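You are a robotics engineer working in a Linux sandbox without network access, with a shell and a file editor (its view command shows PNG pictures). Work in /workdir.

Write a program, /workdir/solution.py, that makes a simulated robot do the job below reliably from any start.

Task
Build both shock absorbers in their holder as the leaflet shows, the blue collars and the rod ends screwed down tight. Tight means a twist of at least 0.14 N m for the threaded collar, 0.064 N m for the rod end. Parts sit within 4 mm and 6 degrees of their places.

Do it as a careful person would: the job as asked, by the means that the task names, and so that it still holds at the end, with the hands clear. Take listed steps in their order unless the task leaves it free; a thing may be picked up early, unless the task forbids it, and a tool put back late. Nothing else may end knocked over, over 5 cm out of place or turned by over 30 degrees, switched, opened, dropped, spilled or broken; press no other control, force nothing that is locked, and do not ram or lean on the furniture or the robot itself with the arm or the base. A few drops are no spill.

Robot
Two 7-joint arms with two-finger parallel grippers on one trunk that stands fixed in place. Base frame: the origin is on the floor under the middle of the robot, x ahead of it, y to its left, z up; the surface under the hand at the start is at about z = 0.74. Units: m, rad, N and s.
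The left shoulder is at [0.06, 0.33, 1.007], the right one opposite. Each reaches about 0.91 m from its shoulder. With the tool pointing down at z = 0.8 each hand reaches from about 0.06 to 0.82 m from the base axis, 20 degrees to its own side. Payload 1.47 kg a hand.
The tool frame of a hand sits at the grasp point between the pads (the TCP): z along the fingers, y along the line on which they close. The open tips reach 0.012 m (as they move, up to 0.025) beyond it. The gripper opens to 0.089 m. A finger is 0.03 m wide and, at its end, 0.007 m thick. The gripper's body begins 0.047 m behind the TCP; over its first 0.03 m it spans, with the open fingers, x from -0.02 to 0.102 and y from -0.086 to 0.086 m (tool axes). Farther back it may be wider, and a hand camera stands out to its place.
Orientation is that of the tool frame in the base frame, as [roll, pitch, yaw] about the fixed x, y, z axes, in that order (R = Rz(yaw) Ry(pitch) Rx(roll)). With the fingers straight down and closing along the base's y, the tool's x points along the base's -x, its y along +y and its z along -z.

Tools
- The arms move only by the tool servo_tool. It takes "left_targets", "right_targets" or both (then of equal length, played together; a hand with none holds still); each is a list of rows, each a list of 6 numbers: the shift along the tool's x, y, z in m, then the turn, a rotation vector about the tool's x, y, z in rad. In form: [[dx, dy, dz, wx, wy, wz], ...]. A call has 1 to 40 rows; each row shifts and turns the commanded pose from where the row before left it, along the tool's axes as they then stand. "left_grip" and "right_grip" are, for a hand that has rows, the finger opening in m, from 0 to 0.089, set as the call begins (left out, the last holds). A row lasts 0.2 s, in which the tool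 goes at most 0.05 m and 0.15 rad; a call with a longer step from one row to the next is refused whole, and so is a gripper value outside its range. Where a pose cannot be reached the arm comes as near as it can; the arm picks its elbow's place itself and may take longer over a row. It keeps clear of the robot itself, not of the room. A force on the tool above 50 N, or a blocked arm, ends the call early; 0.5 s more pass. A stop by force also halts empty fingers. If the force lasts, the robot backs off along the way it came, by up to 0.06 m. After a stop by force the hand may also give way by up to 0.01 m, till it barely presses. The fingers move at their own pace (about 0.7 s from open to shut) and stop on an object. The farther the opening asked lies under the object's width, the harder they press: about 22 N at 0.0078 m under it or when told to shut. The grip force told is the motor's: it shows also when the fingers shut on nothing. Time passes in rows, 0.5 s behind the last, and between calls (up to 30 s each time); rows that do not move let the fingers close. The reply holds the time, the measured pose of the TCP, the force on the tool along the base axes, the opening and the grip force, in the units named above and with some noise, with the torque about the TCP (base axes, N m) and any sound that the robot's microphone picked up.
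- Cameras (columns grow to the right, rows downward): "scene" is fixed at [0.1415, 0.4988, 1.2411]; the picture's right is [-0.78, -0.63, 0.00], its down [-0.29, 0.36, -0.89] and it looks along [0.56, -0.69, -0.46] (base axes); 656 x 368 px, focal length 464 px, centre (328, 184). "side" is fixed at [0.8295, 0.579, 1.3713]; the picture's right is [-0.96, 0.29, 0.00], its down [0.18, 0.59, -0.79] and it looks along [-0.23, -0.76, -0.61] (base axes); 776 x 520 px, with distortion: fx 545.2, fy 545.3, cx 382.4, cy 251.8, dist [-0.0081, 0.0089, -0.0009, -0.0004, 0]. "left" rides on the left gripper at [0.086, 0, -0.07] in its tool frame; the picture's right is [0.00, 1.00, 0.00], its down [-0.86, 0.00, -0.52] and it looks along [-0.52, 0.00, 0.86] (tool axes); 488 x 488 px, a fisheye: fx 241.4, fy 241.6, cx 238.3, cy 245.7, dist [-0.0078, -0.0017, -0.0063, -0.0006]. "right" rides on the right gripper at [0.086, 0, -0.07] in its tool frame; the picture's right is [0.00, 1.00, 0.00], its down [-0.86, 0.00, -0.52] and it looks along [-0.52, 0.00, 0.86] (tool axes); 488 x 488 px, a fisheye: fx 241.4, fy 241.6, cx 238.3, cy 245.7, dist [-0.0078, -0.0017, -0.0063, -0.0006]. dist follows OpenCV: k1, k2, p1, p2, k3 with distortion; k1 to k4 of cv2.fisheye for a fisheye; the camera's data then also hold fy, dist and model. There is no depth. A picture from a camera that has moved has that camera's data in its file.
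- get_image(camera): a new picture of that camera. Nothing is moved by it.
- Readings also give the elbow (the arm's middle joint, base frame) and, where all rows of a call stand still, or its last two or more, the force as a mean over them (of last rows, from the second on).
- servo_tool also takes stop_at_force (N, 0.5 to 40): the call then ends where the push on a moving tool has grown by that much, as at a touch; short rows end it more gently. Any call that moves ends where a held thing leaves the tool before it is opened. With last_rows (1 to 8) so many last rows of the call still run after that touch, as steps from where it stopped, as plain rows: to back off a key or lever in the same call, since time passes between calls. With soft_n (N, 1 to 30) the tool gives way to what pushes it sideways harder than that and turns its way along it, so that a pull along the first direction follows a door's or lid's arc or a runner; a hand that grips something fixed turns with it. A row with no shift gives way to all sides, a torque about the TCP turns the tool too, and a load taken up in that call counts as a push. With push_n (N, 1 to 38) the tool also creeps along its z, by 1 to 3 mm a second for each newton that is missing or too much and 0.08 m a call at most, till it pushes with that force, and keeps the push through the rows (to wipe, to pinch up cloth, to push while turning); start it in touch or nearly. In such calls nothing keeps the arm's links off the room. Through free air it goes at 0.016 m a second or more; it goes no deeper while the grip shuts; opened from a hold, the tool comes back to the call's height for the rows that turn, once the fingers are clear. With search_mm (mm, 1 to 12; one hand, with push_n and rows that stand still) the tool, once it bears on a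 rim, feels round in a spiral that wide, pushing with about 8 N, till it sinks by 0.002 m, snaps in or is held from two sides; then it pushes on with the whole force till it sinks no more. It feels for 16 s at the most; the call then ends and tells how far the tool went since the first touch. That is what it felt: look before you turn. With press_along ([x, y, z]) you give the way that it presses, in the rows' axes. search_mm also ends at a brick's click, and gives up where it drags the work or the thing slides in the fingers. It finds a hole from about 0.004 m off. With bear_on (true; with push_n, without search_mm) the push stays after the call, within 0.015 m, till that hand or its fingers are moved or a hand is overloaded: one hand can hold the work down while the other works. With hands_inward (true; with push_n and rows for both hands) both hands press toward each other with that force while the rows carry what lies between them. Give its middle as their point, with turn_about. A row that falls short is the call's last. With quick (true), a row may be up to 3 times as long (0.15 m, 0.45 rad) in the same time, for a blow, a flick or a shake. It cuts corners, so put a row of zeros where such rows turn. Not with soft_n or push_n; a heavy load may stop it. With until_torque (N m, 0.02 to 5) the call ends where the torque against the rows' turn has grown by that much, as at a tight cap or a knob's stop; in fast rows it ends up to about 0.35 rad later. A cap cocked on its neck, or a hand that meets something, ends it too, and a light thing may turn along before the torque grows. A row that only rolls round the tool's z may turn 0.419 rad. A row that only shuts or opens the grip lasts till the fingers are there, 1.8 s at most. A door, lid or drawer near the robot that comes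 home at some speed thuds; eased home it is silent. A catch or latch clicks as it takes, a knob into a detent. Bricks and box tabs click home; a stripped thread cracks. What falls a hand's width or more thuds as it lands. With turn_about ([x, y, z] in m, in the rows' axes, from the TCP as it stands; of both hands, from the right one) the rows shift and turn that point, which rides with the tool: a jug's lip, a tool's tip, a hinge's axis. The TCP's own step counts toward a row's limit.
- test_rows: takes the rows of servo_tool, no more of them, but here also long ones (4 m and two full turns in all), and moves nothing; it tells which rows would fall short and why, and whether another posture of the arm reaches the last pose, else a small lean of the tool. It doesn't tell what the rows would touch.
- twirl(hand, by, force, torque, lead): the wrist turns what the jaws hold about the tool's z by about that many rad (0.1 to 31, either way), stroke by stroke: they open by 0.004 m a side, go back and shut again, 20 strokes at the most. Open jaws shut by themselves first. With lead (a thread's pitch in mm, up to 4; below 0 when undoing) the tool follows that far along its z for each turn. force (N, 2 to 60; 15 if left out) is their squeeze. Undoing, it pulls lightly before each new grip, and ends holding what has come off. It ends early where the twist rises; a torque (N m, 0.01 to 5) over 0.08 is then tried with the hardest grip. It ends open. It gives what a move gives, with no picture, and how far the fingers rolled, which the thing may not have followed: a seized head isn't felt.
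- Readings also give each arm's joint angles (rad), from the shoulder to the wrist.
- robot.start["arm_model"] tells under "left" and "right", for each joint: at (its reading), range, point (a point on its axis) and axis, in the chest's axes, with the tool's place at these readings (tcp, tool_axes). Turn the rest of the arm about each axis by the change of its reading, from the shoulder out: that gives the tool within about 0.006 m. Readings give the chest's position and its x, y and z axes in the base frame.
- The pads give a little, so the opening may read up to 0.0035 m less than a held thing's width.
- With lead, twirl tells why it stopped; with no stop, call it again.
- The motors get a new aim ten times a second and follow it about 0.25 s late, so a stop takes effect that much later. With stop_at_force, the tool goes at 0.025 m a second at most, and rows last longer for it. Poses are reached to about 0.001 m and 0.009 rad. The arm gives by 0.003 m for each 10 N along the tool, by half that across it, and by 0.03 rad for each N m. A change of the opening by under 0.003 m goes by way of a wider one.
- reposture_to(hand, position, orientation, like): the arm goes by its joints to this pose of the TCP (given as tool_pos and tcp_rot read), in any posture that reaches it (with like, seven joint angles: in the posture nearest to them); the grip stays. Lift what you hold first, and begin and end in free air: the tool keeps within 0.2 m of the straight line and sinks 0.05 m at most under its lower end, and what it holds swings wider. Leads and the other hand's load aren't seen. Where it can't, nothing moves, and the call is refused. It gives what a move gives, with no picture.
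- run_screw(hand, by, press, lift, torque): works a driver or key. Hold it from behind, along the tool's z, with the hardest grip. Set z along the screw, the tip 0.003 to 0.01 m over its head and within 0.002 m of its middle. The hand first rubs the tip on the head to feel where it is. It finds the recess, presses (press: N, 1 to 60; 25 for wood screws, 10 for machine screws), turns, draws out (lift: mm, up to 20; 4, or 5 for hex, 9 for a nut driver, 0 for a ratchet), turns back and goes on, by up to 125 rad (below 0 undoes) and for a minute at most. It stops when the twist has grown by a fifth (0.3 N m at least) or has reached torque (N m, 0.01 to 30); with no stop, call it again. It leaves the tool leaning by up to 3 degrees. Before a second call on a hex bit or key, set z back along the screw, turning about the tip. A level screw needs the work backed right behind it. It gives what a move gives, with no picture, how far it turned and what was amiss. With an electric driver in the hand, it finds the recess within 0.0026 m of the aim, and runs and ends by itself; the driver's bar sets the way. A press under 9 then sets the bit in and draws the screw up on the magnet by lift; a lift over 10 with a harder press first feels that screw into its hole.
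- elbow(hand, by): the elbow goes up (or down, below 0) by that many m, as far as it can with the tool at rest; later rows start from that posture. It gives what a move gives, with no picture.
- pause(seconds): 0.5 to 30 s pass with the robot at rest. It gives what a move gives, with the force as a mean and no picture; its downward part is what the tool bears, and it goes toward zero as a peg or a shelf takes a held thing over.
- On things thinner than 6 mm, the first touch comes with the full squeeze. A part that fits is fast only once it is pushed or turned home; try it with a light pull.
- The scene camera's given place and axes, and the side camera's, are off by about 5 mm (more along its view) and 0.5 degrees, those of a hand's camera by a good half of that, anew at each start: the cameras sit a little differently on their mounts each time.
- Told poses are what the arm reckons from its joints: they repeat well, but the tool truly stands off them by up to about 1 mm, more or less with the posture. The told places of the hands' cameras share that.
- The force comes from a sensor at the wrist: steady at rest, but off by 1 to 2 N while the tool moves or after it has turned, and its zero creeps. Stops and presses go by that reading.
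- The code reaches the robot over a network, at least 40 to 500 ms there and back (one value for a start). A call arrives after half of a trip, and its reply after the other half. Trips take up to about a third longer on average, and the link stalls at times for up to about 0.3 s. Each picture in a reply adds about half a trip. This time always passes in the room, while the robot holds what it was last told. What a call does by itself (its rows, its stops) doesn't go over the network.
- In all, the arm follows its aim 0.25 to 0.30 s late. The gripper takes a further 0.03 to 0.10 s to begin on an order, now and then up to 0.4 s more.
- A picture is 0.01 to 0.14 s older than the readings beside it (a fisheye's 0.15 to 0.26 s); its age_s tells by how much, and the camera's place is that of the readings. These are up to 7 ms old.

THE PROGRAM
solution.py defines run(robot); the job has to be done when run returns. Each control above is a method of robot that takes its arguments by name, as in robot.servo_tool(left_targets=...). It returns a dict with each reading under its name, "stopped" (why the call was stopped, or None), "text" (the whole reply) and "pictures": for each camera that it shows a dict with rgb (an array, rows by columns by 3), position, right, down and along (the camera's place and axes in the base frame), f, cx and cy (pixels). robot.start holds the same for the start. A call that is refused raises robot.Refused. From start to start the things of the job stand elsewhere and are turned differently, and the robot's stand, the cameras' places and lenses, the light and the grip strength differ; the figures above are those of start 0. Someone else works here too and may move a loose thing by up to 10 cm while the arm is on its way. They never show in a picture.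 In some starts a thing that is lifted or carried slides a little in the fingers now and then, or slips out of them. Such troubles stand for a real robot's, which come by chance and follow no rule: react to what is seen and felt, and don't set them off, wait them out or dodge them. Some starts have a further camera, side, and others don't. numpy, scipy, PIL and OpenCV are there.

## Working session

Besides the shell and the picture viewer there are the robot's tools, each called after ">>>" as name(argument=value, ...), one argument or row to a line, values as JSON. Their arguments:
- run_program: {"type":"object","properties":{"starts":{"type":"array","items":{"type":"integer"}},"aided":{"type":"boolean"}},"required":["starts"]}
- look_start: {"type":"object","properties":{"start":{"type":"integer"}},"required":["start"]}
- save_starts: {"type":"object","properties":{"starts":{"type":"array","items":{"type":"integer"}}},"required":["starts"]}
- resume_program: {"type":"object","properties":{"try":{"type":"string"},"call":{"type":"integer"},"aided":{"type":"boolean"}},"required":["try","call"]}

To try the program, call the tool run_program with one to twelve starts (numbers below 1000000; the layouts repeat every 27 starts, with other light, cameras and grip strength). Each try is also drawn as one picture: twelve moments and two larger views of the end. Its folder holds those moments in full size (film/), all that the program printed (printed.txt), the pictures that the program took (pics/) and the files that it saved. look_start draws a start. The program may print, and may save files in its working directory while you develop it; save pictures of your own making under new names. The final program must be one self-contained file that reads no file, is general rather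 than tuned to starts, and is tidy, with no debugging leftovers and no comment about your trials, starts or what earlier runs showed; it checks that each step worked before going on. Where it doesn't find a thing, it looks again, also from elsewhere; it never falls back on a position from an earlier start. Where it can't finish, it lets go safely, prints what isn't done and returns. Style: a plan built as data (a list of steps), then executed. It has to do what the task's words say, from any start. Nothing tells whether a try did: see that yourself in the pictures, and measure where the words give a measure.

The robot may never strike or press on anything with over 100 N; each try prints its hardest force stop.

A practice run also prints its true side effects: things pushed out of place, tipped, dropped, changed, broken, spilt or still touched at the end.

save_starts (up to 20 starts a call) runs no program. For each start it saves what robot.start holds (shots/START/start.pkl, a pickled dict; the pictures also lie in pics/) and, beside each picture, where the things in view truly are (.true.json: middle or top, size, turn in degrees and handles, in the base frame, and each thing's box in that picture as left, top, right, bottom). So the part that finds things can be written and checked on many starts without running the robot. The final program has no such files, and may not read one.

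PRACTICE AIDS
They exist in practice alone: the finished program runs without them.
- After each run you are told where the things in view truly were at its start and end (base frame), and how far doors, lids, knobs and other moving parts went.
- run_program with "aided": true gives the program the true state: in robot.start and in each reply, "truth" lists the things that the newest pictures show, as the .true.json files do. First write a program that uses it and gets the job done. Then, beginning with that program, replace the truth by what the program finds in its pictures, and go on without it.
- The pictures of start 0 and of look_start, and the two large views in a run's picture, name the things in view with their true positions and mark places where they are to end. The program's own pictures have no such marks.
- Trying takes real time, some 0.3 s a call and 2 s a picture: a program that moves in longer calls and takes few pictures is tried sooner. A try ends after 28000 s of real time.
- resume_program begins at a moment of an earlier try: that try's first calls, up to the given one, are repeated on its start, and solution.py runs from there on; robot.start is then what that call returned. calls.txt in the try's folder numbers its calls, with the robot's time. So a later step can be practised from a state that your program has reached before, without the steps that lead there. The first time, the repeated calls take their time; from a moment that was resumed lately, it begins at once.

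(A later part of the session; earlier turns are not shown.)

```bash
cd /workdir && cat src/f_bench.py
```

```text
# ---------------------------------------------------------------- what stands where

KINDS = (BODY, SPRING, COLLAR, SPACER, BUMP, CUP, ROD_END)
ALL_ROUND = np.arange(-180, 180, 5) * DEG
WALL_Y, OTHER_KIT_Y = -0.44, 0.39
JAW_PLAY = 13 * MM
GOOD_MERIT = 2.8


@dataclass(eq=False)
class Shock:
    """A socket of the holder and the parts in place there.

    fitter is the arm that came last, rod is where it saw the rod, and sunk is how far the collar is screwed down.
    """
    foot: np.ndarray
    parts: list = field(default_factory=list)
    fitter: Arm = None
    rod: np.ndarray = None
    sunk: float = 0.0

    def at(self, height, yaw=0.0):
        return frame(self.foot + height * Z, turn(yaw * Z))


def posts_of(drums, pose):
    """Upright cylinders (x, y, top, radius) that cover the drums."""
    posts = []
    for drum in drums:
        place = pose @ drum.place
        slant = np.hypot(*place[:2, 2])
        heights = np.linspace(drum.foot, drum.top, 2 + int(slant * (drum.top - drum.foot) / 8))
        posts += [[*(point + slant * drum.radius * MM * Z), drum.radius * MM]
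                  for point in apply(place, heights[:, None] * MM * Z)]
    return posts


def footprint(posts, margin):
    """The cells of the table that lie under the posts or within a margin of them."""
    mask = np.zeros(CELLS.shape[:2], np.uint8)
    for *point, radius in posts:
        cv2.circle(mask, np.int32(np.rint((point - CELLS[0, 0])[1::-1] / CELL)), round((radius + margin) / CELL), 1, -1)
    return mask > 0


def grasp(kind, azimuth, lean):
    """The tool's pose on a part, with the lowest corners of the pads just past its axis."""
    ahead = min(15 * MM, 1.2 * MM / np.tan(lean + 1e-6) + 3 * MM * (kind.height > 0.05))
    axes = attitude(azimuth, lean)
    return frame(kind.grip_at * Z - ahead * level(azimuth) - axes @ [-0.015, 0, tip_reach(kind.width)], axes)


def cap_grasp(lean):
    """The tool's pose on the cap of a lying body, short of its rest."""
    axes = attitude(0.0, lean)
    corner = np.array([25, 0, -9.5 + 6 * np.sin(lean)]) * MM
    return inverse(lying(0, 0)) @ frame(corner - axes @ [0.015, 0, tip_reach(2 * CAP.radius * MM)], axes)


def end_over_end(kind):
    return frame(kind.height * Z, turn(np.pi * X))


def side_grasps(thing):
    """The grasps on a part that lies on its side, leaning so far that it can be stood up."""
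    kind, grasps = thing.kind, []
    for lean in np.array([53, 60]) * DEG:
        axes = attitude(heading(-thing.lie[2]), lean)
        under_axis = min(kind.width / 2 - 1.5 * MM, 0.027 * np.cos(lean)) / np.cos(lean)
        along = max(kind.grip_at, min(MM + (0.03 - under_axis) * np.sin(lean), kind.height - 8 * MM))
        grasps.append(frame(along * Z - axes @ [0.015 - under_axis, 0, tip_reach(kind.width)], axes))
    return grasps + [end_over_end(kind) @ one for one in grasps if kind not in (CUP, ROD_END)]


def top_grasps(thing):
    """The grasps on a part that lies on its side, in which it can only be laid down elsewhere."""
    prone = replace(thing.kind, grip_at=max(MM, thing.kind.width / 2 - 9 * MM))
    return [inverse(thing.unpropped) @ grasp(prone, azimuth, lean * DEG)
            for azimuth in (0, np.pi) for lean in (0, 20, 40)]


def end_grasps(thing):
    """Like top_grasps, but from end to end."""
    prone = replace(thing.kind, width=thing.kind.height, grip_at=2 * MM)
    return [inverse(thing.unpropped) @ frame(aside * thing.kind.width * Y) @ grasp(prone, azimuth * DEG, lean * DEG)
            for azimuth in (90, -90) for lean, aside in ((0, -0.3), (0, 0.3), (20, 0), (40, 0), (55, 0))]


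def working_grasps(thing):
    """The grasps in which a part can go on from the table to its shock."""
    kind = thing.as_gripped
    if kind is BODY:
        return [cap_grasp(lean * DEG) for lean in (0, 8, 16, 30)]
    if kind is ROD_END:
        return [grasp(kind, azimuth * DEG, 0.0) for azimuth in (90, -90) if thing.upright]
    return [grasp(kind, azimuth, 40 * DEG) for azimuth in ALL_ROUND if thing.upright]


def carrying_grasps(thing):
    """The grasps in which an upright part can be moved about on the table."""
    grasps = [grasp(thing.as_gripped, azimuth, lean * DEG) for lean in (0, 20, 40, 52) for azimuth in ALL_ROUND]
    if thing.kind is ROD_END:
        grasps += [shifted(one, 0.019 * Z) for one in grasps[:len(ALL_ROUND)]]
    return grasps


def corner_grasps(thing, edge_height):
    """Grasps from all sides with the pads' lower edges at a height over a part's middle, so that they stop short."""
    kind, grasps = thing.as_gripped if thing.upright else replace(thing.kind, grip_at=MM), []
    for azimuth, (lean, roll) in product(ALL_ROUND[::3], DEG * np.array([(18, 0), (27, 0), (45, 0), (28, 180)])):
        back = (edge_height - MM) / np.tan(lean) * level(azimuth)
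        grasps.append(inverse(thing.lie) @ shifted(grasp(kind, azimuth, lean), -back) @ frame(rotation=turn(roll * Z)))
    return grasps


CORNER_GRASPS = [partial(corner_grasps, edge_height=height * MM) for height in (1, 4, 7, 9, 11)]


def jaw_opening(kind, grasps=working_grasps):
    across = 0.0 if grasps is end_grasps else max(2 * drum.radius * MM for drum in kind.drums)
    along = kind.height if grasps in (end_grasps, *CORNER_GRASPS) else 0.0
    return min(JAW_PLAY + np.hypot(across, along), FULL_OPENING)


class Bench:
    """The work place: the holder, the loose parts and whatever else the hands must keep off."""

    def __init__(self, holder, leaflet, leaflet_half=LEAFLET_HALF):
        self.holder, self.leaflet, self.leaflet_half = holder, leaflet, leaflet_half
        self.shocks = {hand: Shock(np.r_[apply(holder, side * SOCKET_OFFSET * Y)[:2], TABLE])
                       for hand, side in zip(HANDS, (1, -1))}
        self.things = []
        self.clutter = []
        self.plates = [(holder, PLATE)]
        self.x, self.y, _ = np.moveaxis(apply(inverse(holder), CELLS), 2, 0)

    def loose(self, kind):
        return [thing for thing in self.things if thing.kind is kind]

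    def off_leaflet(self, points, margin=0.0):
        """How far points lie before the leaflet, or beside it by more than a margin."""
        local = apply(inverse(self.leaflet), points)
        return np.maximum(local @ np.cross(LEAFLET_SLOPE, Y), np.abs(local[..., 1]) - self.leaflet_half - margin)

    def ground(self, point):
        """The place under a point: on the table, on the holder's plate or on that of a rest."""
        heights = [size[2] for pose, size in self.plates if (np.abs(apply(inverse(pose), point)) < size / 2)[:2].all()]
        return np.array([*point[:2], TABLE + max(heights, default=0)])

    def ledges(self, ground):
        """Posts for those plates that rise above the ground."""
        return [[*point, 5 * MM] for pose, size in self.plates if TABLE + size[2] > ground + MM
                for point in apply(pose, box_points([*np.outer(size[:2] / 2 - 5 * MM, (-1, 1)), size[[2, 2]]], 0.01))]

    def may_lean(self, thing):
        """Whether a part has strayed so near to something that it may not be level."""
        posts = np.vstack([self.posts([thing]), *self.ledges(TABLE)])
        return thing.strayed and (apart(posts.T, thing.middle) - posts[:, 3]).min() < thing.kind.width / 2 + 2 * MM

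    def posts(self, without=(), finished=False):
        """Cylinders that cover everything on the table, now or with both shocks finished."""
        posts = list(self.clutter)
        for thing in self.things:
            posts += posts_of(thing.kind.drums, thing.pose) if thing not in without else []
        for shock in self.shocks.values():
            posts += posts_of([SOCKET], shock.at(0))
            for kind in KINDS if finished else shock.parts:
                posts += posts_of(kind.drums, shock.at(kind.seat))
        return np.array(posts)

    def posts_around(self, shock):
        posts = self.posts()
        return posts[apart(posts.T, shock.foot) > MM]

    def find(self, views, layers, kind, count, anywhere):
        """Notes the best parts of a kind that the views show where nothing else is known to be.

        How a bump stop rests shows only in a close look.
        """
        zone = (self.y > WALL_Y) & (np.abs(self.x) < 0.35) & ~footprint(self.posts(), 3 * MM)
        zone &= (self.off_leaflet(CELLS, 0.01) > 0) & (self.y < OTHER_KIT_Y + 0.06 * anywhere)
        found, wanted, toppled = [], len(self.things) + count, anywhere and kind is not BUMP
        for spot in map(self.ground, likely_spots(layers[kind.tone] * zone, kind, 3 * count)):
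            clear = [view for view in views if self.off_leaflet(np.linspace(spot, view.eye)).min() > 0]
            found.append(identify(clear, kind, spot) if toppled else locate(clear, kind, kind.lies[0], spot))
        built_in = [shock.foot for shock in self.shocks.values() if kind in shock.parts]
        for thing in sorted(found, key=lambda thing: -thing.score):
            known = [other.middle for other in self.loose(kind)] + built_in
            new = all(apart(thing.middle, place) > 0.9 * kind.width for place in known)
            if new and len(self.things) < wanted and convinces(views, thing):
                self.things.append(replace(thing, strayed=anywhere))

    def note_clutter(self, layers):
        """Notes the bodies' rests, and all that stands out from the table and is not a part."""
        odd = np.max([layer for tone, layer in layers.items() if tone != "plate"], 0) > 0.6
        odd &= (np.abs(self.x) > PLATE[0] / 2 + 0.01) | (np.abs(self.y) > PLATE[1] / 2 + 0.01)
        odd &= (self.y > WALL_Y + 0.02) & (self.off_leaflet(CELLS, 0.04) > 0)
        blobs, _ = ndimage.label(ndimage.binary_opening(odd, iterations=2))
        odd = (blobs > 0) & ~np.isin(blobs, blobs[footprint(self.posts(), 0)])
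        self.clutter = [[*(cell + 0.02 * Z), 4 * MM] for cell in CELLS[::3, ::3][odd[::3, ::3]]]
        for body in self.loose(BODY):
            rest = body.pose @ inverse(ON_REST)
            self.plates.append((rest, REST))
            self.clutter += [[*point, 3.5 * MM] for point in apply(rest, MM * np.array(REST_POSTS))]

    def room(self, arm, joints, opening, posts):
        """The least gap between an arm with its hand and the posts, the leaflet or the wall."""
        pose, points, axes = arm.chain.forward(joints)
        spine = [points[3] - ELBOW_BULGE * axes[3], points[4] - WRIST_BULGE * axes[5],
                 points[5] + WRIST_BULGE * axes[5], points[6], apply(pose, -0.2 * Z)]
        links = np.linspace(spine[:-1], spine[1:], 5).reshape(-1, 3)
        gaps = []
        for balls, radius in ((apply(pose, hand_points(round(opening / MM))), 0.0), (links, LINK_RADIUS)):
            off_wall = apply(inverse(self.holder), balls)[:, 1] - WALL_Y - 0.006
            near = posts[cdist(posts[:, :2], balls[::-9, :2]).min(1) < posts[:, 3] + 0.05 + 2 * radius]
            low = balls[balls[:, 2] < near[:, 2].max(initial=0) + radius + 0.03]
            off_posts = np.maximum(cdist(low[:, :2], near[:, :2]) - near[:, 3], low[:, 2:] - near[:, 2])
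            gaps.append(min(off_posts.min(initial=1), off_wall.min(), self.off_leaflet(balls, MM).min()) - radius)
        return min(gaps)

    def merit(self, arm, pose, opening, posts):
        """How well an arm can come down to a pose and work there; 0 if it can't."""
        low = arm.chain.posture(pose) if lowest(pose, opening) > TABLE - 2 * MM else None
        high = None if low is None else arm.chain.posture(at_least(pose, 0.185))
        room = 0 if high is None else min(self.room(arm, low, opening, posts), self.room(arm, high, opening, posts[:0]))
        if room < 1.5 * MM or arm.side * pose[1, 3] < -0.25:
            return 0.0
        return 2 * min(room / 0.012, 1) ** 0.5 + min(low[5], high[5], 0.6) + 0.5 * min(high[3], 1.4)

    def best_pose(self, arms, poses, opening, posts):
        """The arm and the pose with the most merit, or None. Of many poses, every third is tried first."""
        best = [0.0]
        for some in (poses[::3], poses[1::3] + poses[2::3]) if len(poses) > 9 else [poses]:
            options = [(self.merit(arm, pose, opening, posts), arm, pose) for arm in arms for pose in some]
            best = max([best, *options], key=first)
            if best[0] > GOOD_MERIT:
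                break
        return best[1:] or None

    def best_grip(self, arms, thing, grasps=working_grasps, finished=False, without=()):
        posts = np.vstack([self.posts([thing, *without], finished), *self.ledges(self.ground(thing.middle)[2])])
        poses = [thing.pose @ one for one in grasps(thing)]
        return self.best_pose(arms, poses, jaw_opening(thing.kind, grasps), posts)

    def crowds_holder(self, thing):
        """Whether a part stands where the hands have to work on the shocks."""
        reach = {SPRING: 0.13, ROD_END: 0.06}.get(thing.kind, 0.0)
        return any(apart(thing.middle, shock.foot) < reach for shock in self.shocks.values())

    def free_spots(self, held, near):
        """Open places for a held part on the table before the holder, the roomy and near ones first."""
        spots = apply(self.holder, list(product(np.arange(-0.26, -0.07, 0.02), np.arange(-0.28, 0.29, 0.02), [0])))
        spots[:, 2], kind = TABLE, held.kind
        posts = np.vstack([self.posts(), [*near[:2], TABLE, 0.01],
                           *[[*pose[:3, 3], REST[0] / 2] for pose, _ in self.plates],
                           *[[*thing.pose[:3, 3], kind.height] for thing in self.things if not thing.upright]])
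        room = (cdist(spots[:, :2], posts[:, :2]) - posts[:, 3] - 0.3 * (posts[:, 2] - TABLE)).min(1)
        order = np.argsort(0.03 * apart(spots.T, near) - np.minimum(room, 0.045 + 0.5 * kind.height))
        roomy = spots[order][room[order] > (0.022 if held.lie is UPRIGHT else 0.01 + kind.height / 2)]
        return [spot for spot in roomy if not self.crowds_holder(Thing(kind, frame(spot)))]
```

```bash
cd /workdir && cat src/g_job.py
```

```text
# ---------------------------------------------------------------- getting about and looking

SURVEY = [(-0.17, 0.22, 0.18, -70, 20), (0.0, 0.25, 0.18, 40, 25), (0.10, 0.22, 0.19, 0, 28),
          (0.05, 0.08, 0.16, -30, 25), (-0.03, 0.04, 0.13, -110, 20), (-0.08, 0.03, 0.13, 50, 15),
          (-0.15, 0.06, 0.16, -80, 38), (-0.19, 0.15, 0.19, 100, 20)]
FIRST_LOOKS = [(0.52, 0.15), (0.60, 0.05), (0.60, 0.28)]


class Worker:
    """Moves the hands about the bench, keeps track of the parts and picks them up."""

    def __init__(self, robot):
        link = Link(robot)
        self.arms = [Arm(link, hand) for hand in HANDS]
        self.bench = None
        self.rounds = 0

    def other(self, arm):
        return self.arms[arm is self.arms[0]]

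    def route(self, arm, joints, goal, width):
        """The least heights from which and to which an arm can swing on its way to the goal, or None."""
        chain, bench = arm.chain, self.bench
        hang = arm.held.kind.grip_at + 5 * MM if arm.held else 0.0
        posts = np.vstack([bench.posts(), [0, 0, TABLE, 2]]) + [0, 0, hang + 0.012, 0.012]
        heights = hang + np.array([0.06, 0.09, 0.12, 0.15, 0.19, 0.23, 0.28])
        rises = {height: chain.track(joints, [at_least(chain.forward(joints)[0], height)]) for height in heights}
        ends = {height: chain.posture(at_least(goal, height)) for height in heights}
        gap = min(0.0, bench.room(arm, joints, width, posts[:0]) - 4 * MM)
        for up, down in sorted(product(heights, heights), key=np.linalg.norm):
            descent = ends[down] is not None and rises[up] and chain.track(ends[down], [goal])
            if descent and all(bench.room(arm, one[-1], width, posts[:0]) > gap for one in (rises[up], descent)):
                if all(bench.room(arm, one, width, posts) > gap for one in chain.sweep(rises[up][-1], ends[down])):
                    return up, down
        return None

    def travel(self, arm, goal, opening=None):
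        """Goes up, swings across and comes down to the goal; if need be, by way of the arm's perch."""
        width = max(arm.opening, opening or 0)
        for stop in (goal, arm.perch, goal):
            heights = self.route(arm, arm.joints, stop, width)
            if heights:
                arm.rise(heights[0])
                arm.swing(at_least(stop, heights[1]))
            if heights and stop is goal:
                if opening is not None or arm.aim[2, 3] > goal[2, 3] + 2 * MM:
                    arm.move(goal, grip=opening)
                return
        raise Trouble(f"the {arm.hand} hand has no clear way")

    def park(self, arm):
        if not arm.parked:
            self.travel(arm, arm.parking)

    def visit(self, arm, goal, opening=None):
        self.park(self.other(arm))
        self.travel(arm, goal, opening)

    def tour(self, arm):
        """Takes views in which a hand overlooks its half of the bench and the holder; in each round from elsewhere."""
        posts, views = self.bench.posts(finished=self.rounds > 0), []
        origin = shifted(self.bench.holder, 0.025 * SEARCH_PATTERN[self.rounds % 7])
        for x, y, height, azimuth, lean in SURVEY:
            for rise in (0.0, 0.04, 0.08):
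                pose = origin @ frame([x, y * arm.side, height + rise], attitude(azimuth * arm.side * DEG, lean * DEG))
                joints = arm.chain.posture(pose)
                if joints is not None and self.bench.room(arm, joints, arm.opening, posts) > 0.015:
                    self.visit(arm, pose, 0.0 if arm.opening > 0.01 and not arm.held else None)
                    views.append(arm.look())
                    break
        return views

    def find_holder(self):
        """Parks the arms by way of their perches, which draws the elbows in, and looks for the holder."""
        for arm in self.arms:
            arm.swing(arm.perch)
            arm.swing(arm.parking)
            arm.grip(0.0)
        for (x, y), arm in product(FIRST_LOOKS, self.arms[::-1]):
            arm.swing(frame([x, y * arm.side, 1.01], attitude(0.0, 25 * DEG)))
            holder = find_holder(arm.look())
            if holder is not None:
                return holder
            arm.swing(arm.parking)
        raise Trouble("the holder was not found")

    def survey(self):
        """Finds the holder, the leaflet, the parts and the clutter, and calibrates the hand cameras.

        Until the leaflet is found, it is taken to be nearer and wider than it is.
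        """
        holder = self.find_holder()
        self.bench = Bench(holder, holder @ frame(0.135 * X), LEAFLET_HALF + 0.1)
        seen = {arm: self.tour(arm) for arm in self.arms[::-1]}
        views = sum(seen.values(), [])
        holder = calibrate(seen, holder)
        self.bench = Bench(holder, find_leaflet(views, holder))
        layers = top_view(views, 0.01)
        for kind in KINDS:
            self.bench.find(views, layers, kind, 2, anywhere=False)
        self.bench.note_clutter(layers)

    def missing(self):
        """The kinds of which a part is neither on the table, nor in a hand, nor built in."""
        known = [thing.kind for thing in self.bench.things + [arm.held for arm in self.arms if arm.held]]
        known += [kind for shock in self.bench.shocks.values() for kind in shock.parts]
        return [kind for kind in KINDS if known.count(kind) < 2]

    def search(self):
        """Looks for missing parts with the hand that worked last, then with the other one."""
        views = []
        for arm in sorted(self.arms, key=lambda arm: arm.parked):
            if self.missing():
                self.rounds += 1
                views += self.tour(arm)
                layers = top_view(views, 0.01)
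                for kind in self.missing():
                    self.bench.find(views, layers, kind, 1, anywhere=True)

    def lose(self, thing, why):
        """Forgets where a part is, so that it will be searched for."""
        self.bench.things.remove(thing)
        raise Trouble(f"the {thing.kind.name} {why}")

    def sight(self, arm, thing):
        """Looks at a part anew. Returns whether it is where it was thought to be."""
        kind, before, inverted, views = thing.kind, thing.pose, thing.inverted, [arm.look()]
        spot = thing.footing[:3, 3]
        if kind is BUMP and thing.strayed and thing.upright:
            seen = identify(views, kind, spot)
            if seen.score > SURE and not seen.upright:
                thing.pose, thing.lie = seen.pose, seen.lie
                raise Trouble(f"the {kind.name} lies on its side")
        if thing.round_from_above:
            doubt = freedom([4 * MM * X, 4 * MM * Y])
            share, pose = fit(views, drums_outline(kind.face), before, doubt)
            if kind is CUP and thing.strayed:
                under_share, under_pose = fit(views, drums_outline(CUP_UNDERSIDE), before, doubt)
                thing.inverted = under_share > max(0.55, 0.85 * share)
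                share, pose = (1.0, under_pose) if thing.inverted else (share, pose)
            if share > 0.6:
                thing.pose = pose
                return apart(pose[:3, 3], before[:3, 3]) < 5 * MM and thing.inverted == inverted
        seen = locate(views, kind, thing.lie, spot)
        unmoved = apart(seen.middle, thing.middle) < 5 * MM
        toppled = not thing.upright and kind is not BODY
        if seen.score < 0.85 * SURE or toppled and apart(seen.middle, thing.middle) > 8 * MM:
            self.lose(thing, "is no longer where it was")
        if toppled:
            return True
        if kind is ROD_END and thing.strayed and identify(views, kind, spot).score > seen.score + 0.07:
            self.lose(thing, "has fallen over")
        spin = rotvec(seen.pose[:3, :3] @ before[:3, :3].T)[2]
        spin = spin if kind is BODY else 0.0 if thing.round_from_above else wrapped(spin, np.pi) / 2
        thing.pose = shifted(swung(before, thing.middle, spin * Z), seen.middle - thing.middle)
        return unmoved and abs(spin) < 20 * DEG

    def reach_for(self, thing, arms, grasps):
        """Brings open fingers round a part, after a close look. Returns the arm and by how much it stopped short."""
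        opening = jaw_opening(thing.kind, grasps)
        for _ in range(4):
            choice = self.bench.best_grip(arms, thing, grasps)
            if choice is None:
                raise Trouble(f"there is no room to grip the {thing.kind.name}")
            arm, pose = choice
            hold = inverse(thing.pose) @ pose
            top = max(post[2] for post in posts_of(thing.kind.drums, thing.pose))
            depth = top - lowest(pose, opening)
            self.visit(arm, shifted(pose, (depth + 0.022) * Z), opening)
            if self.sight(arm, thing):
                pose = thing.pose @ hold
                arm.move(shifted(pose, (depth + 0.008) * Z))
                arm.glide(pose, stride=4 * MM, stop_at_force=4)
                return arm, arm.pose[2, 3] - pose[2, 3]
        return self.lose(thing, "does not keep still")

    def pick(self, thing, arms, grasps):
        """Picks a part up from the table. Returns the arm that holds it."""
        kind = thing.kind
        arm, short = self.reach_for(thing, arms, grasps)
        if short > 5.5 * MM:
            if thing.round_from_above:
                tips = apply(arm.pose, [[0, side * (arm.opening / 2 + 4 * MM), 0.02] for side in (1, -1)])
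                self.bench.clutter += [[*tip, 3 * MM] for tip in tips]
            self.lose(thing, "has something beside it that stops the fingers")
        arm.grip(0.0)
        least, most = kind.spans(inverse(arm.pose) @ thing.pose)
        if not least < arm.opening < most:
            arm.grip(jaw_opening(kind, grasps))
            self.lose(thing, "was missed by the fingers")
        self.bench.things.remove(thing)
        arm.held = replace(thing, pose=inverse(arm.pose) @ thing.pose, lie=thing.unpropped)
        arm.held.pose[1, 3] -= arm.held.middle[1]
        if grasps is side_grasps and arm.held.pose[2, 2] > 0:
            arm.held.pose = arm.held.pose @ end_over_end(kind)
        if grasps is side_grasps:
            arm.held.lie = UPRIGHT
        if grasps is working_grasps and short > kind.height / 4:
            raise Trouble(f"the fingers hold the {kind.name} too high up")
        return arm

    def put(self, arm, pose):
        """Lowers the held part toward a pose of the tool until it rests, and lets go."""
        self.visit(arm, shifted(pose, 0.025 * Z))
        arm.feel(-0.031 * Z, 3, stride=2 * MM)
        arm.release()

    def set_down(self, arm, takers=None):
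        """Puts the held part on a free spot from which it can go on. Returns it."""
        bench, held, kind = self.bench, arm.held, arm.held.kind
        takers = takers or self.fitters(kind, *bench.shocks.values())
        grasps = working_grasps if held.lie is UPRIGHT or kind is BODY else side_grasps
        hold = shifted(held.lie, -apply(held.lie, kind.height / 2 * Z)[0] * X) @ inverse(held.pose)
        hold = shifted(hold, -min(lowest(hold, arm.opening), 0.0) * Z)
        for yaws, spot in product([ALL_ROUND, *np.split(ALL_ROUND, 8)], bench.free_spots(held, arm.pose[:3, 3])[:40]):
            poses = [frame(spot, turn(yaw * Z)) @ hold for yaw in yaws]
            choice = bench.best_pose([arm], poses, min(arm.opening + JAW_PLAY, FULL_OPENING), bench.posts())
            thing = choice and replace(held, pose=choice[1] @ held.pose)
            if thing and bench.best_grip(takers, thing, grasps, finished=True):
                self.put(*choice)
                bench.things.append(thing)
                return thing
        raise Trouble(f"there is no free spot for the {kind.name}")

    def lay_back(self, arm):
        """Lays a body that is held by its cap on the rest at that arm's side, where it will be searched for."""
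        rest = max((pose for pose, size in self.bench.plates if size is REST), key=lambda pose: arm.side * pose[1, 3])
        self.put(arm, rest @ ON_REST @ inverse(arm.held.pose))

    def fitters(self, kind, *shocks):
        """The arms that reach all these shocks with a part."""
        hold = working_grasps(Thing(kind, UPRIGHT))[0]

        def reaches(arm, shock):
            lows = [shock.at(kind.seat, yaw) @ hold for yaw in ALL_ROUND[::3]]
            return any(all(arm.chain.posture(pose) is not None for pose in (low, at_least(low, 0.22))) for low in lows)
        return [arm for arm in self.arms if all(reaches(arm, shock) for shock in shocks)]

    def way_to_move(self, thing, without=()):
        """The best sort of grasp for carrying for which there is room round a part, or None."""
        sorts = [carrying_grasps] if thing.upright else [side_grasps, top_grasps, end_grasps]
        for sort in sorts if thing.kind is not BODY else ():
            if self.bench.best_grip(self.arms, thing, sort, without=without):
                return sort
        return None

    def move_into_the_open(self, thing):
        return self.set_down(self.pick(thing, self.arms, self.way_to_move(thing)))

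    def nearest(self, kind, shock):
        """The loose part of a kind that lies farthest to the shock's side."""
        self.search()
        if not self.bench.loose(kind):
            raise Trouble(f"no {kind.name} was found")
        return max(self.bench.loose(kind), key=lambda thing: thing.middle @ (shock.foot - self.bench.holder[:3, 3]))

    def blocker(self, thing, free):
        """The nearest that can be moved of the fewest neighbours without which a part is free, or None."""
        def distance(one):
            return apart(one.middle, thing.pose[:3, 3])

        around = {one for one in self.bench.things if one is not thing and distance(one) < 0.16}
        if not free(without=around):
            return None
        for one in sorted(around, key=distance, reverse=True):
            if free(without=around - {one}):
                around.remove(one)
        return next(filter(self.way_to_move, sorted(around, key=distance)), None)

    def pull_out(self, thing, takers):
        """Moves a part into the open by whatever grip there is. It may turn in the fingers, so it is searched for."""
        for grasps in (working_grasps, top_grasps) if thing.kind is BODY else CORNER_GRASPS:
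            if self.bench.best_grip(self.arms, thing, grasps):
                self.lose(self.set_down(self.pick(thing, self.arms, grasps), takers), "had to be pulled into the open")
        blocker = self.blocker(thing, partial(self.bench.best_grip, self.arms, thing, grasps))
        if blocker is None:
            self.lose(thing, "lies where there is no room to grip it")
        self.move_into_the_open(blocker)

    def free_up(self, thing, arms):
        """Moves a part, or those that shut it in, until it can be gripped for its shock. Returns the part."""
        def free(without):
            return self.bench.best_grip(arms, thing, without=without) or self.way_to_move(thing, without)

        for _ in range(5):
            ready = self.bench.best_grip(arms, thing)
            if (self.bench.may_lean(thing) or not ready) and self.way_to_move(thing):
                thing = self.move_into_the_open(thing)
            elif ready:
                break
            elif blocker := self.blocker(thing, free):
                self.move_into_the_open(blocker)
            else:
                self.pull_out(thing, arms)
        return thing

    def fetch(self, kind, shock, arms):
        """Picks up the part that lies on a shock's side. Returns the arm that holds it."""
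        return self.pick(self.free_up(self.nearest(kind, shock), arms), arms, working_grasps)

    def awkward(self, thing):
        """Whether a part crowds the holder or would be shut in by the shocks, and can be moved now."""
        bench = self.bench
        behind = bench.holder[0, 3] - 0.05 < thing.middle[0] and apart(thing.middle, bench.holder[:3, 3]) < 0.25
        shut_in = behind and not bench.best_grip(self.fitters(thing.kind, *bench.shocks.values()), thing, finished=True)
        return (shut_in or bench.crowds_holder(thing)) and self.way_to_move(thing)

    def make_room(self):
        self.search()
        for thing in 2 * self.bench.things:
            if thing.kind is not BODY and thing in self.bench.things and self.awkward(thing):
                self.move_into_the_open(thing)

    def recover(self):
        """Lifts the hands clear after a mishap and puts a held part back on the table."""
        for arm in self.arms:
            if not arm.held and arm.reading("finger_force") > 5:
                arm.release()
            if arm.pose[2, 3] < TABLE + 0.19:
                arm.glide(at_least(arm.aim, 0.2), stride=0.01)
        for arm in self.arms:
            if arm.held and arm.held.kind is not BODY:
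                self.set_down(arm)
            elif arm.held and arm.opening > (CAP.radius + TUBE.radius) * MM:
                self.lay_back(arm)

    def clear_hands(self):
        """Lowers whatever is still held until it rests, lets go and takes the hands away."""
        for arm in self.arms:
            if arm.held:
                arm.feel((TABLE - arm.pose[2, 3]) * Z, 4, stride=4 * MM)
                arm.release()
        for arm in self.arms if self.bench else ():
            self.park(arm)
```

```bash
cd /workdir && cat dev/tools.py dev/ed.py fin mk mockall py; ls runs/044_start241 | head -80
```

```text
import sys,pickle,glob,importlib.util
sys.path.insert(0,'/workdir/dev')
from cam import sheet
import numpy as np,cv2
def lib():
    import types
    m=types.ModuleType('sol'); sys.modules['sol']=m
    src=''.join(open(f).read() for f in sorted(glob.glob('/workdir/src/*.py')))
    open('/workdir/tmp/sol.py','w').write(src)
    exec(compile(src,'/workdir/tmp/sol.py','exec'),m.__dict__); return m
def calls(run):
    out=[]; f=open(glob.glob(f'/workdir/runs/{run}*/calls.pkl')[0] if '_' not in run else f'/workdir/runs/{run}/calls.pkl','rb')
    while True:
        try: out.append(pickle.load(f))
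        except Exception: return out
def fmt(pose): return str((pose[:3,3]*1000).round(1).tolist())+' z'+str(pose[:3,2].round(3).tolist())+f' yaw{np.degrees(np.arctan2(pose[1,0],pose[0,0])):.1f}'
def overlay(S,view,outline,pose,size=400,gain=1.3,pad=12,reach=1.5,text=''):
    pts,n,e,w=S.find_edges(view,outline,pose,reach); uv=view.project(pts)
    if len(uv)==0: uv=view.project(pose[None,:3,3]); e=uv; w=[0]; pad=40
    c=(uv.min(0)+uv.max(0))/2; k=size/((uv.max(0)-uv.min(0)).max()+2*pad)
    M=np.array([[k,0,size/2-k*c[0]],[0,k,size/2-k*c[1]]])
    im=cv2.warpAffine(np.uint8(255*np.clip(view.rgb/255,0,1)**(1/gain)),M,(size,size),flags=cv2.INTER_CUBIC)
    for a,b,ww in zip(uv,e,w):
        cv2.circle(im,np.int32((M@[*a,1]).round()),1,(0,255,0) if ww>0.25 and np.linalg.norm(a-b)<1 else (255,0,255),-1)
    cv2.putText(im,text,(2,12),0,0.45,(255,255,0))
    return im
class FakeArm:
    def __init__(s,S,st,h):
        s.hand=h; s.mount=np.zeros(6); s.balance=150/np.percentile(st["pictures"][h]["rgb"],85,axis=(0,1))

def load(S,run,cal=14):
    """views (with .hand .truth .n), arms, holder"""
    C=calls(run); st=C[0][2]; arms={h:FakeArm(S,st,h) for h in S.HANDS}; rd=dict(st); V=[]
    for i,(n,k,r) in enumerate(C):
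        if n=='get_image' and k['camera'] in arms:
            h=k['camera']; a=arms[h]; v=S.View(r['pictures'][h],toolpose(S,rd,h),a.mount,a.balance,rd[h+'_gripper_width']); v.hand=h; v.truth=r.get('truth',[]); v.n=i; V.append(v)
        rd.update(r)
    return V,arms
def survey(S,run,n=15):
    V,arms=load(S,run); W=V[:n]; h=S.calibrate({a:[v for v in W if v.hand==k] for k,a in arms.items()},S.find_holder(V[0]))
    for v in V[n:]: v.remount(arms[v.hand].mount); v.rebalance(arms[v.hand].balance)
    return V,arms,h
def numbers(run): return [0]+[int(l.split()[0]) for l in open(f'/workdir/runs/{run}/calls.log') if l[0].isdigit() and 'REFUSED' not in l]
def calib(S,run):
    """(arms dict with mount/balance/lens, bench) from the first state after the survey"""
    import re
    fs=sorted(glob.glob(f'/workdir/runs/{run}/state*.pkl'),key=lambda f:int(re.findall(r'\d+',f)[-1])); return state(S,fs[min(1,len(fs)-1)])
def state(S,f):
    ids={**{k.name:k for k in S.KINDS},**{f'{k.name}{i}':l for k in S.KINDS for i,l in enumerate(k.lies)}}
    class U(pickle.Unpickler):
        def persistent_load(s,k): return None if k=='link' else getattr(S,k[6:]) if k.startswith('class:') else ids[k]
    return U(open(f,'rb')).load()[1]
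def pics(S,run,want=None):
    """calibrated views by logged call number"""
    C=calls(run); N=numbers(run); arms={a.hand:a for a in calib(S,run)['arms']}; rd={}; V={}
    for n,(name,k,r) in zip(N,C):
        if name=='get_image' and (want is None or n in want):
            h=k['camera']; a=arms[h]; v=V[n]=S.View(r['pictures'][h],toolpose(S,rd,h),a.mount,a.balance,rd[h+'_gripper_width']); v.hand=h; v.truth=r.get('truth',[]); v.n=n; v.w=rd[h+'_gripper_width']; v.args=(r['pictures'][h],v.tool,a.mount,a.balance,v.w)
        rd.update(r)
    return V
def toolpose(S,rd,h): return S.frame(rd[h+'_tool_pos'],S.Rotation.from_euler('xyz',rd[h+'_tcp_rot']).as_matrix())
import glob,re
def sub(old,new,count=1):
    hits=[f for f in sorted(glob.glob('/workdir/src/*.py')) if old in open(f).read()]
    assert len(hits)==1,(len(hits),old[:80])
    s=open(hits[0]).read(); assert count==0 or s.count(old)==count,(s.count(old),old[:80])
    open(hits[0],'w').write(s.replace(old,new))
def redef(name,new):
    """replace function/method `name` (with its decorators) by text"""
    pat=re.compile(r'^((?: *@.*\n)*)( *)def '+name+r'\(.*\n(?:(?:\2 +.*|)\n)*',re.M)
    hits=[(f,m) for f in sorted(glob.glob('/workdir/src/*.py')) for m in pat.finditer(open(f).read())]
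    assert len(hits)==1,(len(hits),name)
    f,m=hits[0]; s=open(f).read(); tail=m.group(0)[len(m.group(0).rstrip('\n')):]
    open(f,'w').write(s[:m.start()]+(new.strip('\n')+tail if new.strip() else '')+s[m.end():])
#!/bin/bash
cd /workdir; cat src/*.py > solution.py; awk 'length>120{print FILENAME":"FNR": "$0}' src/*.py
./py - <<'PY'
import ast,re,collections
s=open('/workdir/solution.py').read(); t=ast.parse(s); C=collections.Counter(re.findall(r'\w+',s))
N={n.name for n in ast.walk(t) if isinstance(n,(ast.FunctionDef,ast.ClassDef))}|{n.id for n in ast.walk(t) if isinstance(n,ast.Name) and isinstance(n.ctx,ast.Store)}|{n.attr for n in ast.walk(t) if isinstance(n,ast.Attribute) and isinstance(n.ctx,ast.Store)}|{a.asname or a.name for n in ast.walk(t) if isinstance(n,(ast.Import,ast.ImportFrom)) for a in n.names}
print('unused',[n for n in N if C[n]<2],len(s.split('\n')))
for f in ast.walk(t):
    if isinstance(f,ast.FunctionDef):
        L={n.id for n in ast.walk(f) if isinstance(n,ast.Name) and isinstance(n.ctx,ast.Load)}
        U=({n.id for n in ast.walk(f) if isinstance(n,ast.Name) and isinstance(n.ctx,ast.Store)}|{a.arg for a in f.args.args})-L-{'_','self'}
        if U: print(f.name,U)
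PY
#!/bin/bash
cd /workdir; cat src/*.py dev/hook.py dev/common.py "$@" > solution.py
#!/bin/bash
cd /workdir; a=${1:-0}; b=${2:-26}; ./py dev/mock.py $(seq $a 2 $b) > tmp/m1.txt 2>&1 & ./py dev/mock.py $(seq $((a+1)) 2 $b) > tmp/m2.txt 2>&1; wait; cat tmp/m1.txt tmp/m2.txt | uniq
#!/bin/bash
cd /workdir; OMP_NUM_THREADS=1 OPENBLAS_NUM_THREADS=1 PYTHONPATH=/workdir/dev:$PYTHONPATH exec python3 "$@"
calls.log
calls.pkl
calls.txt
film
film.png
pics
printed.txt
solution.py
state0.pkl
state256.pkl
state257.pkl
state41.pkl
state65.pkl
```

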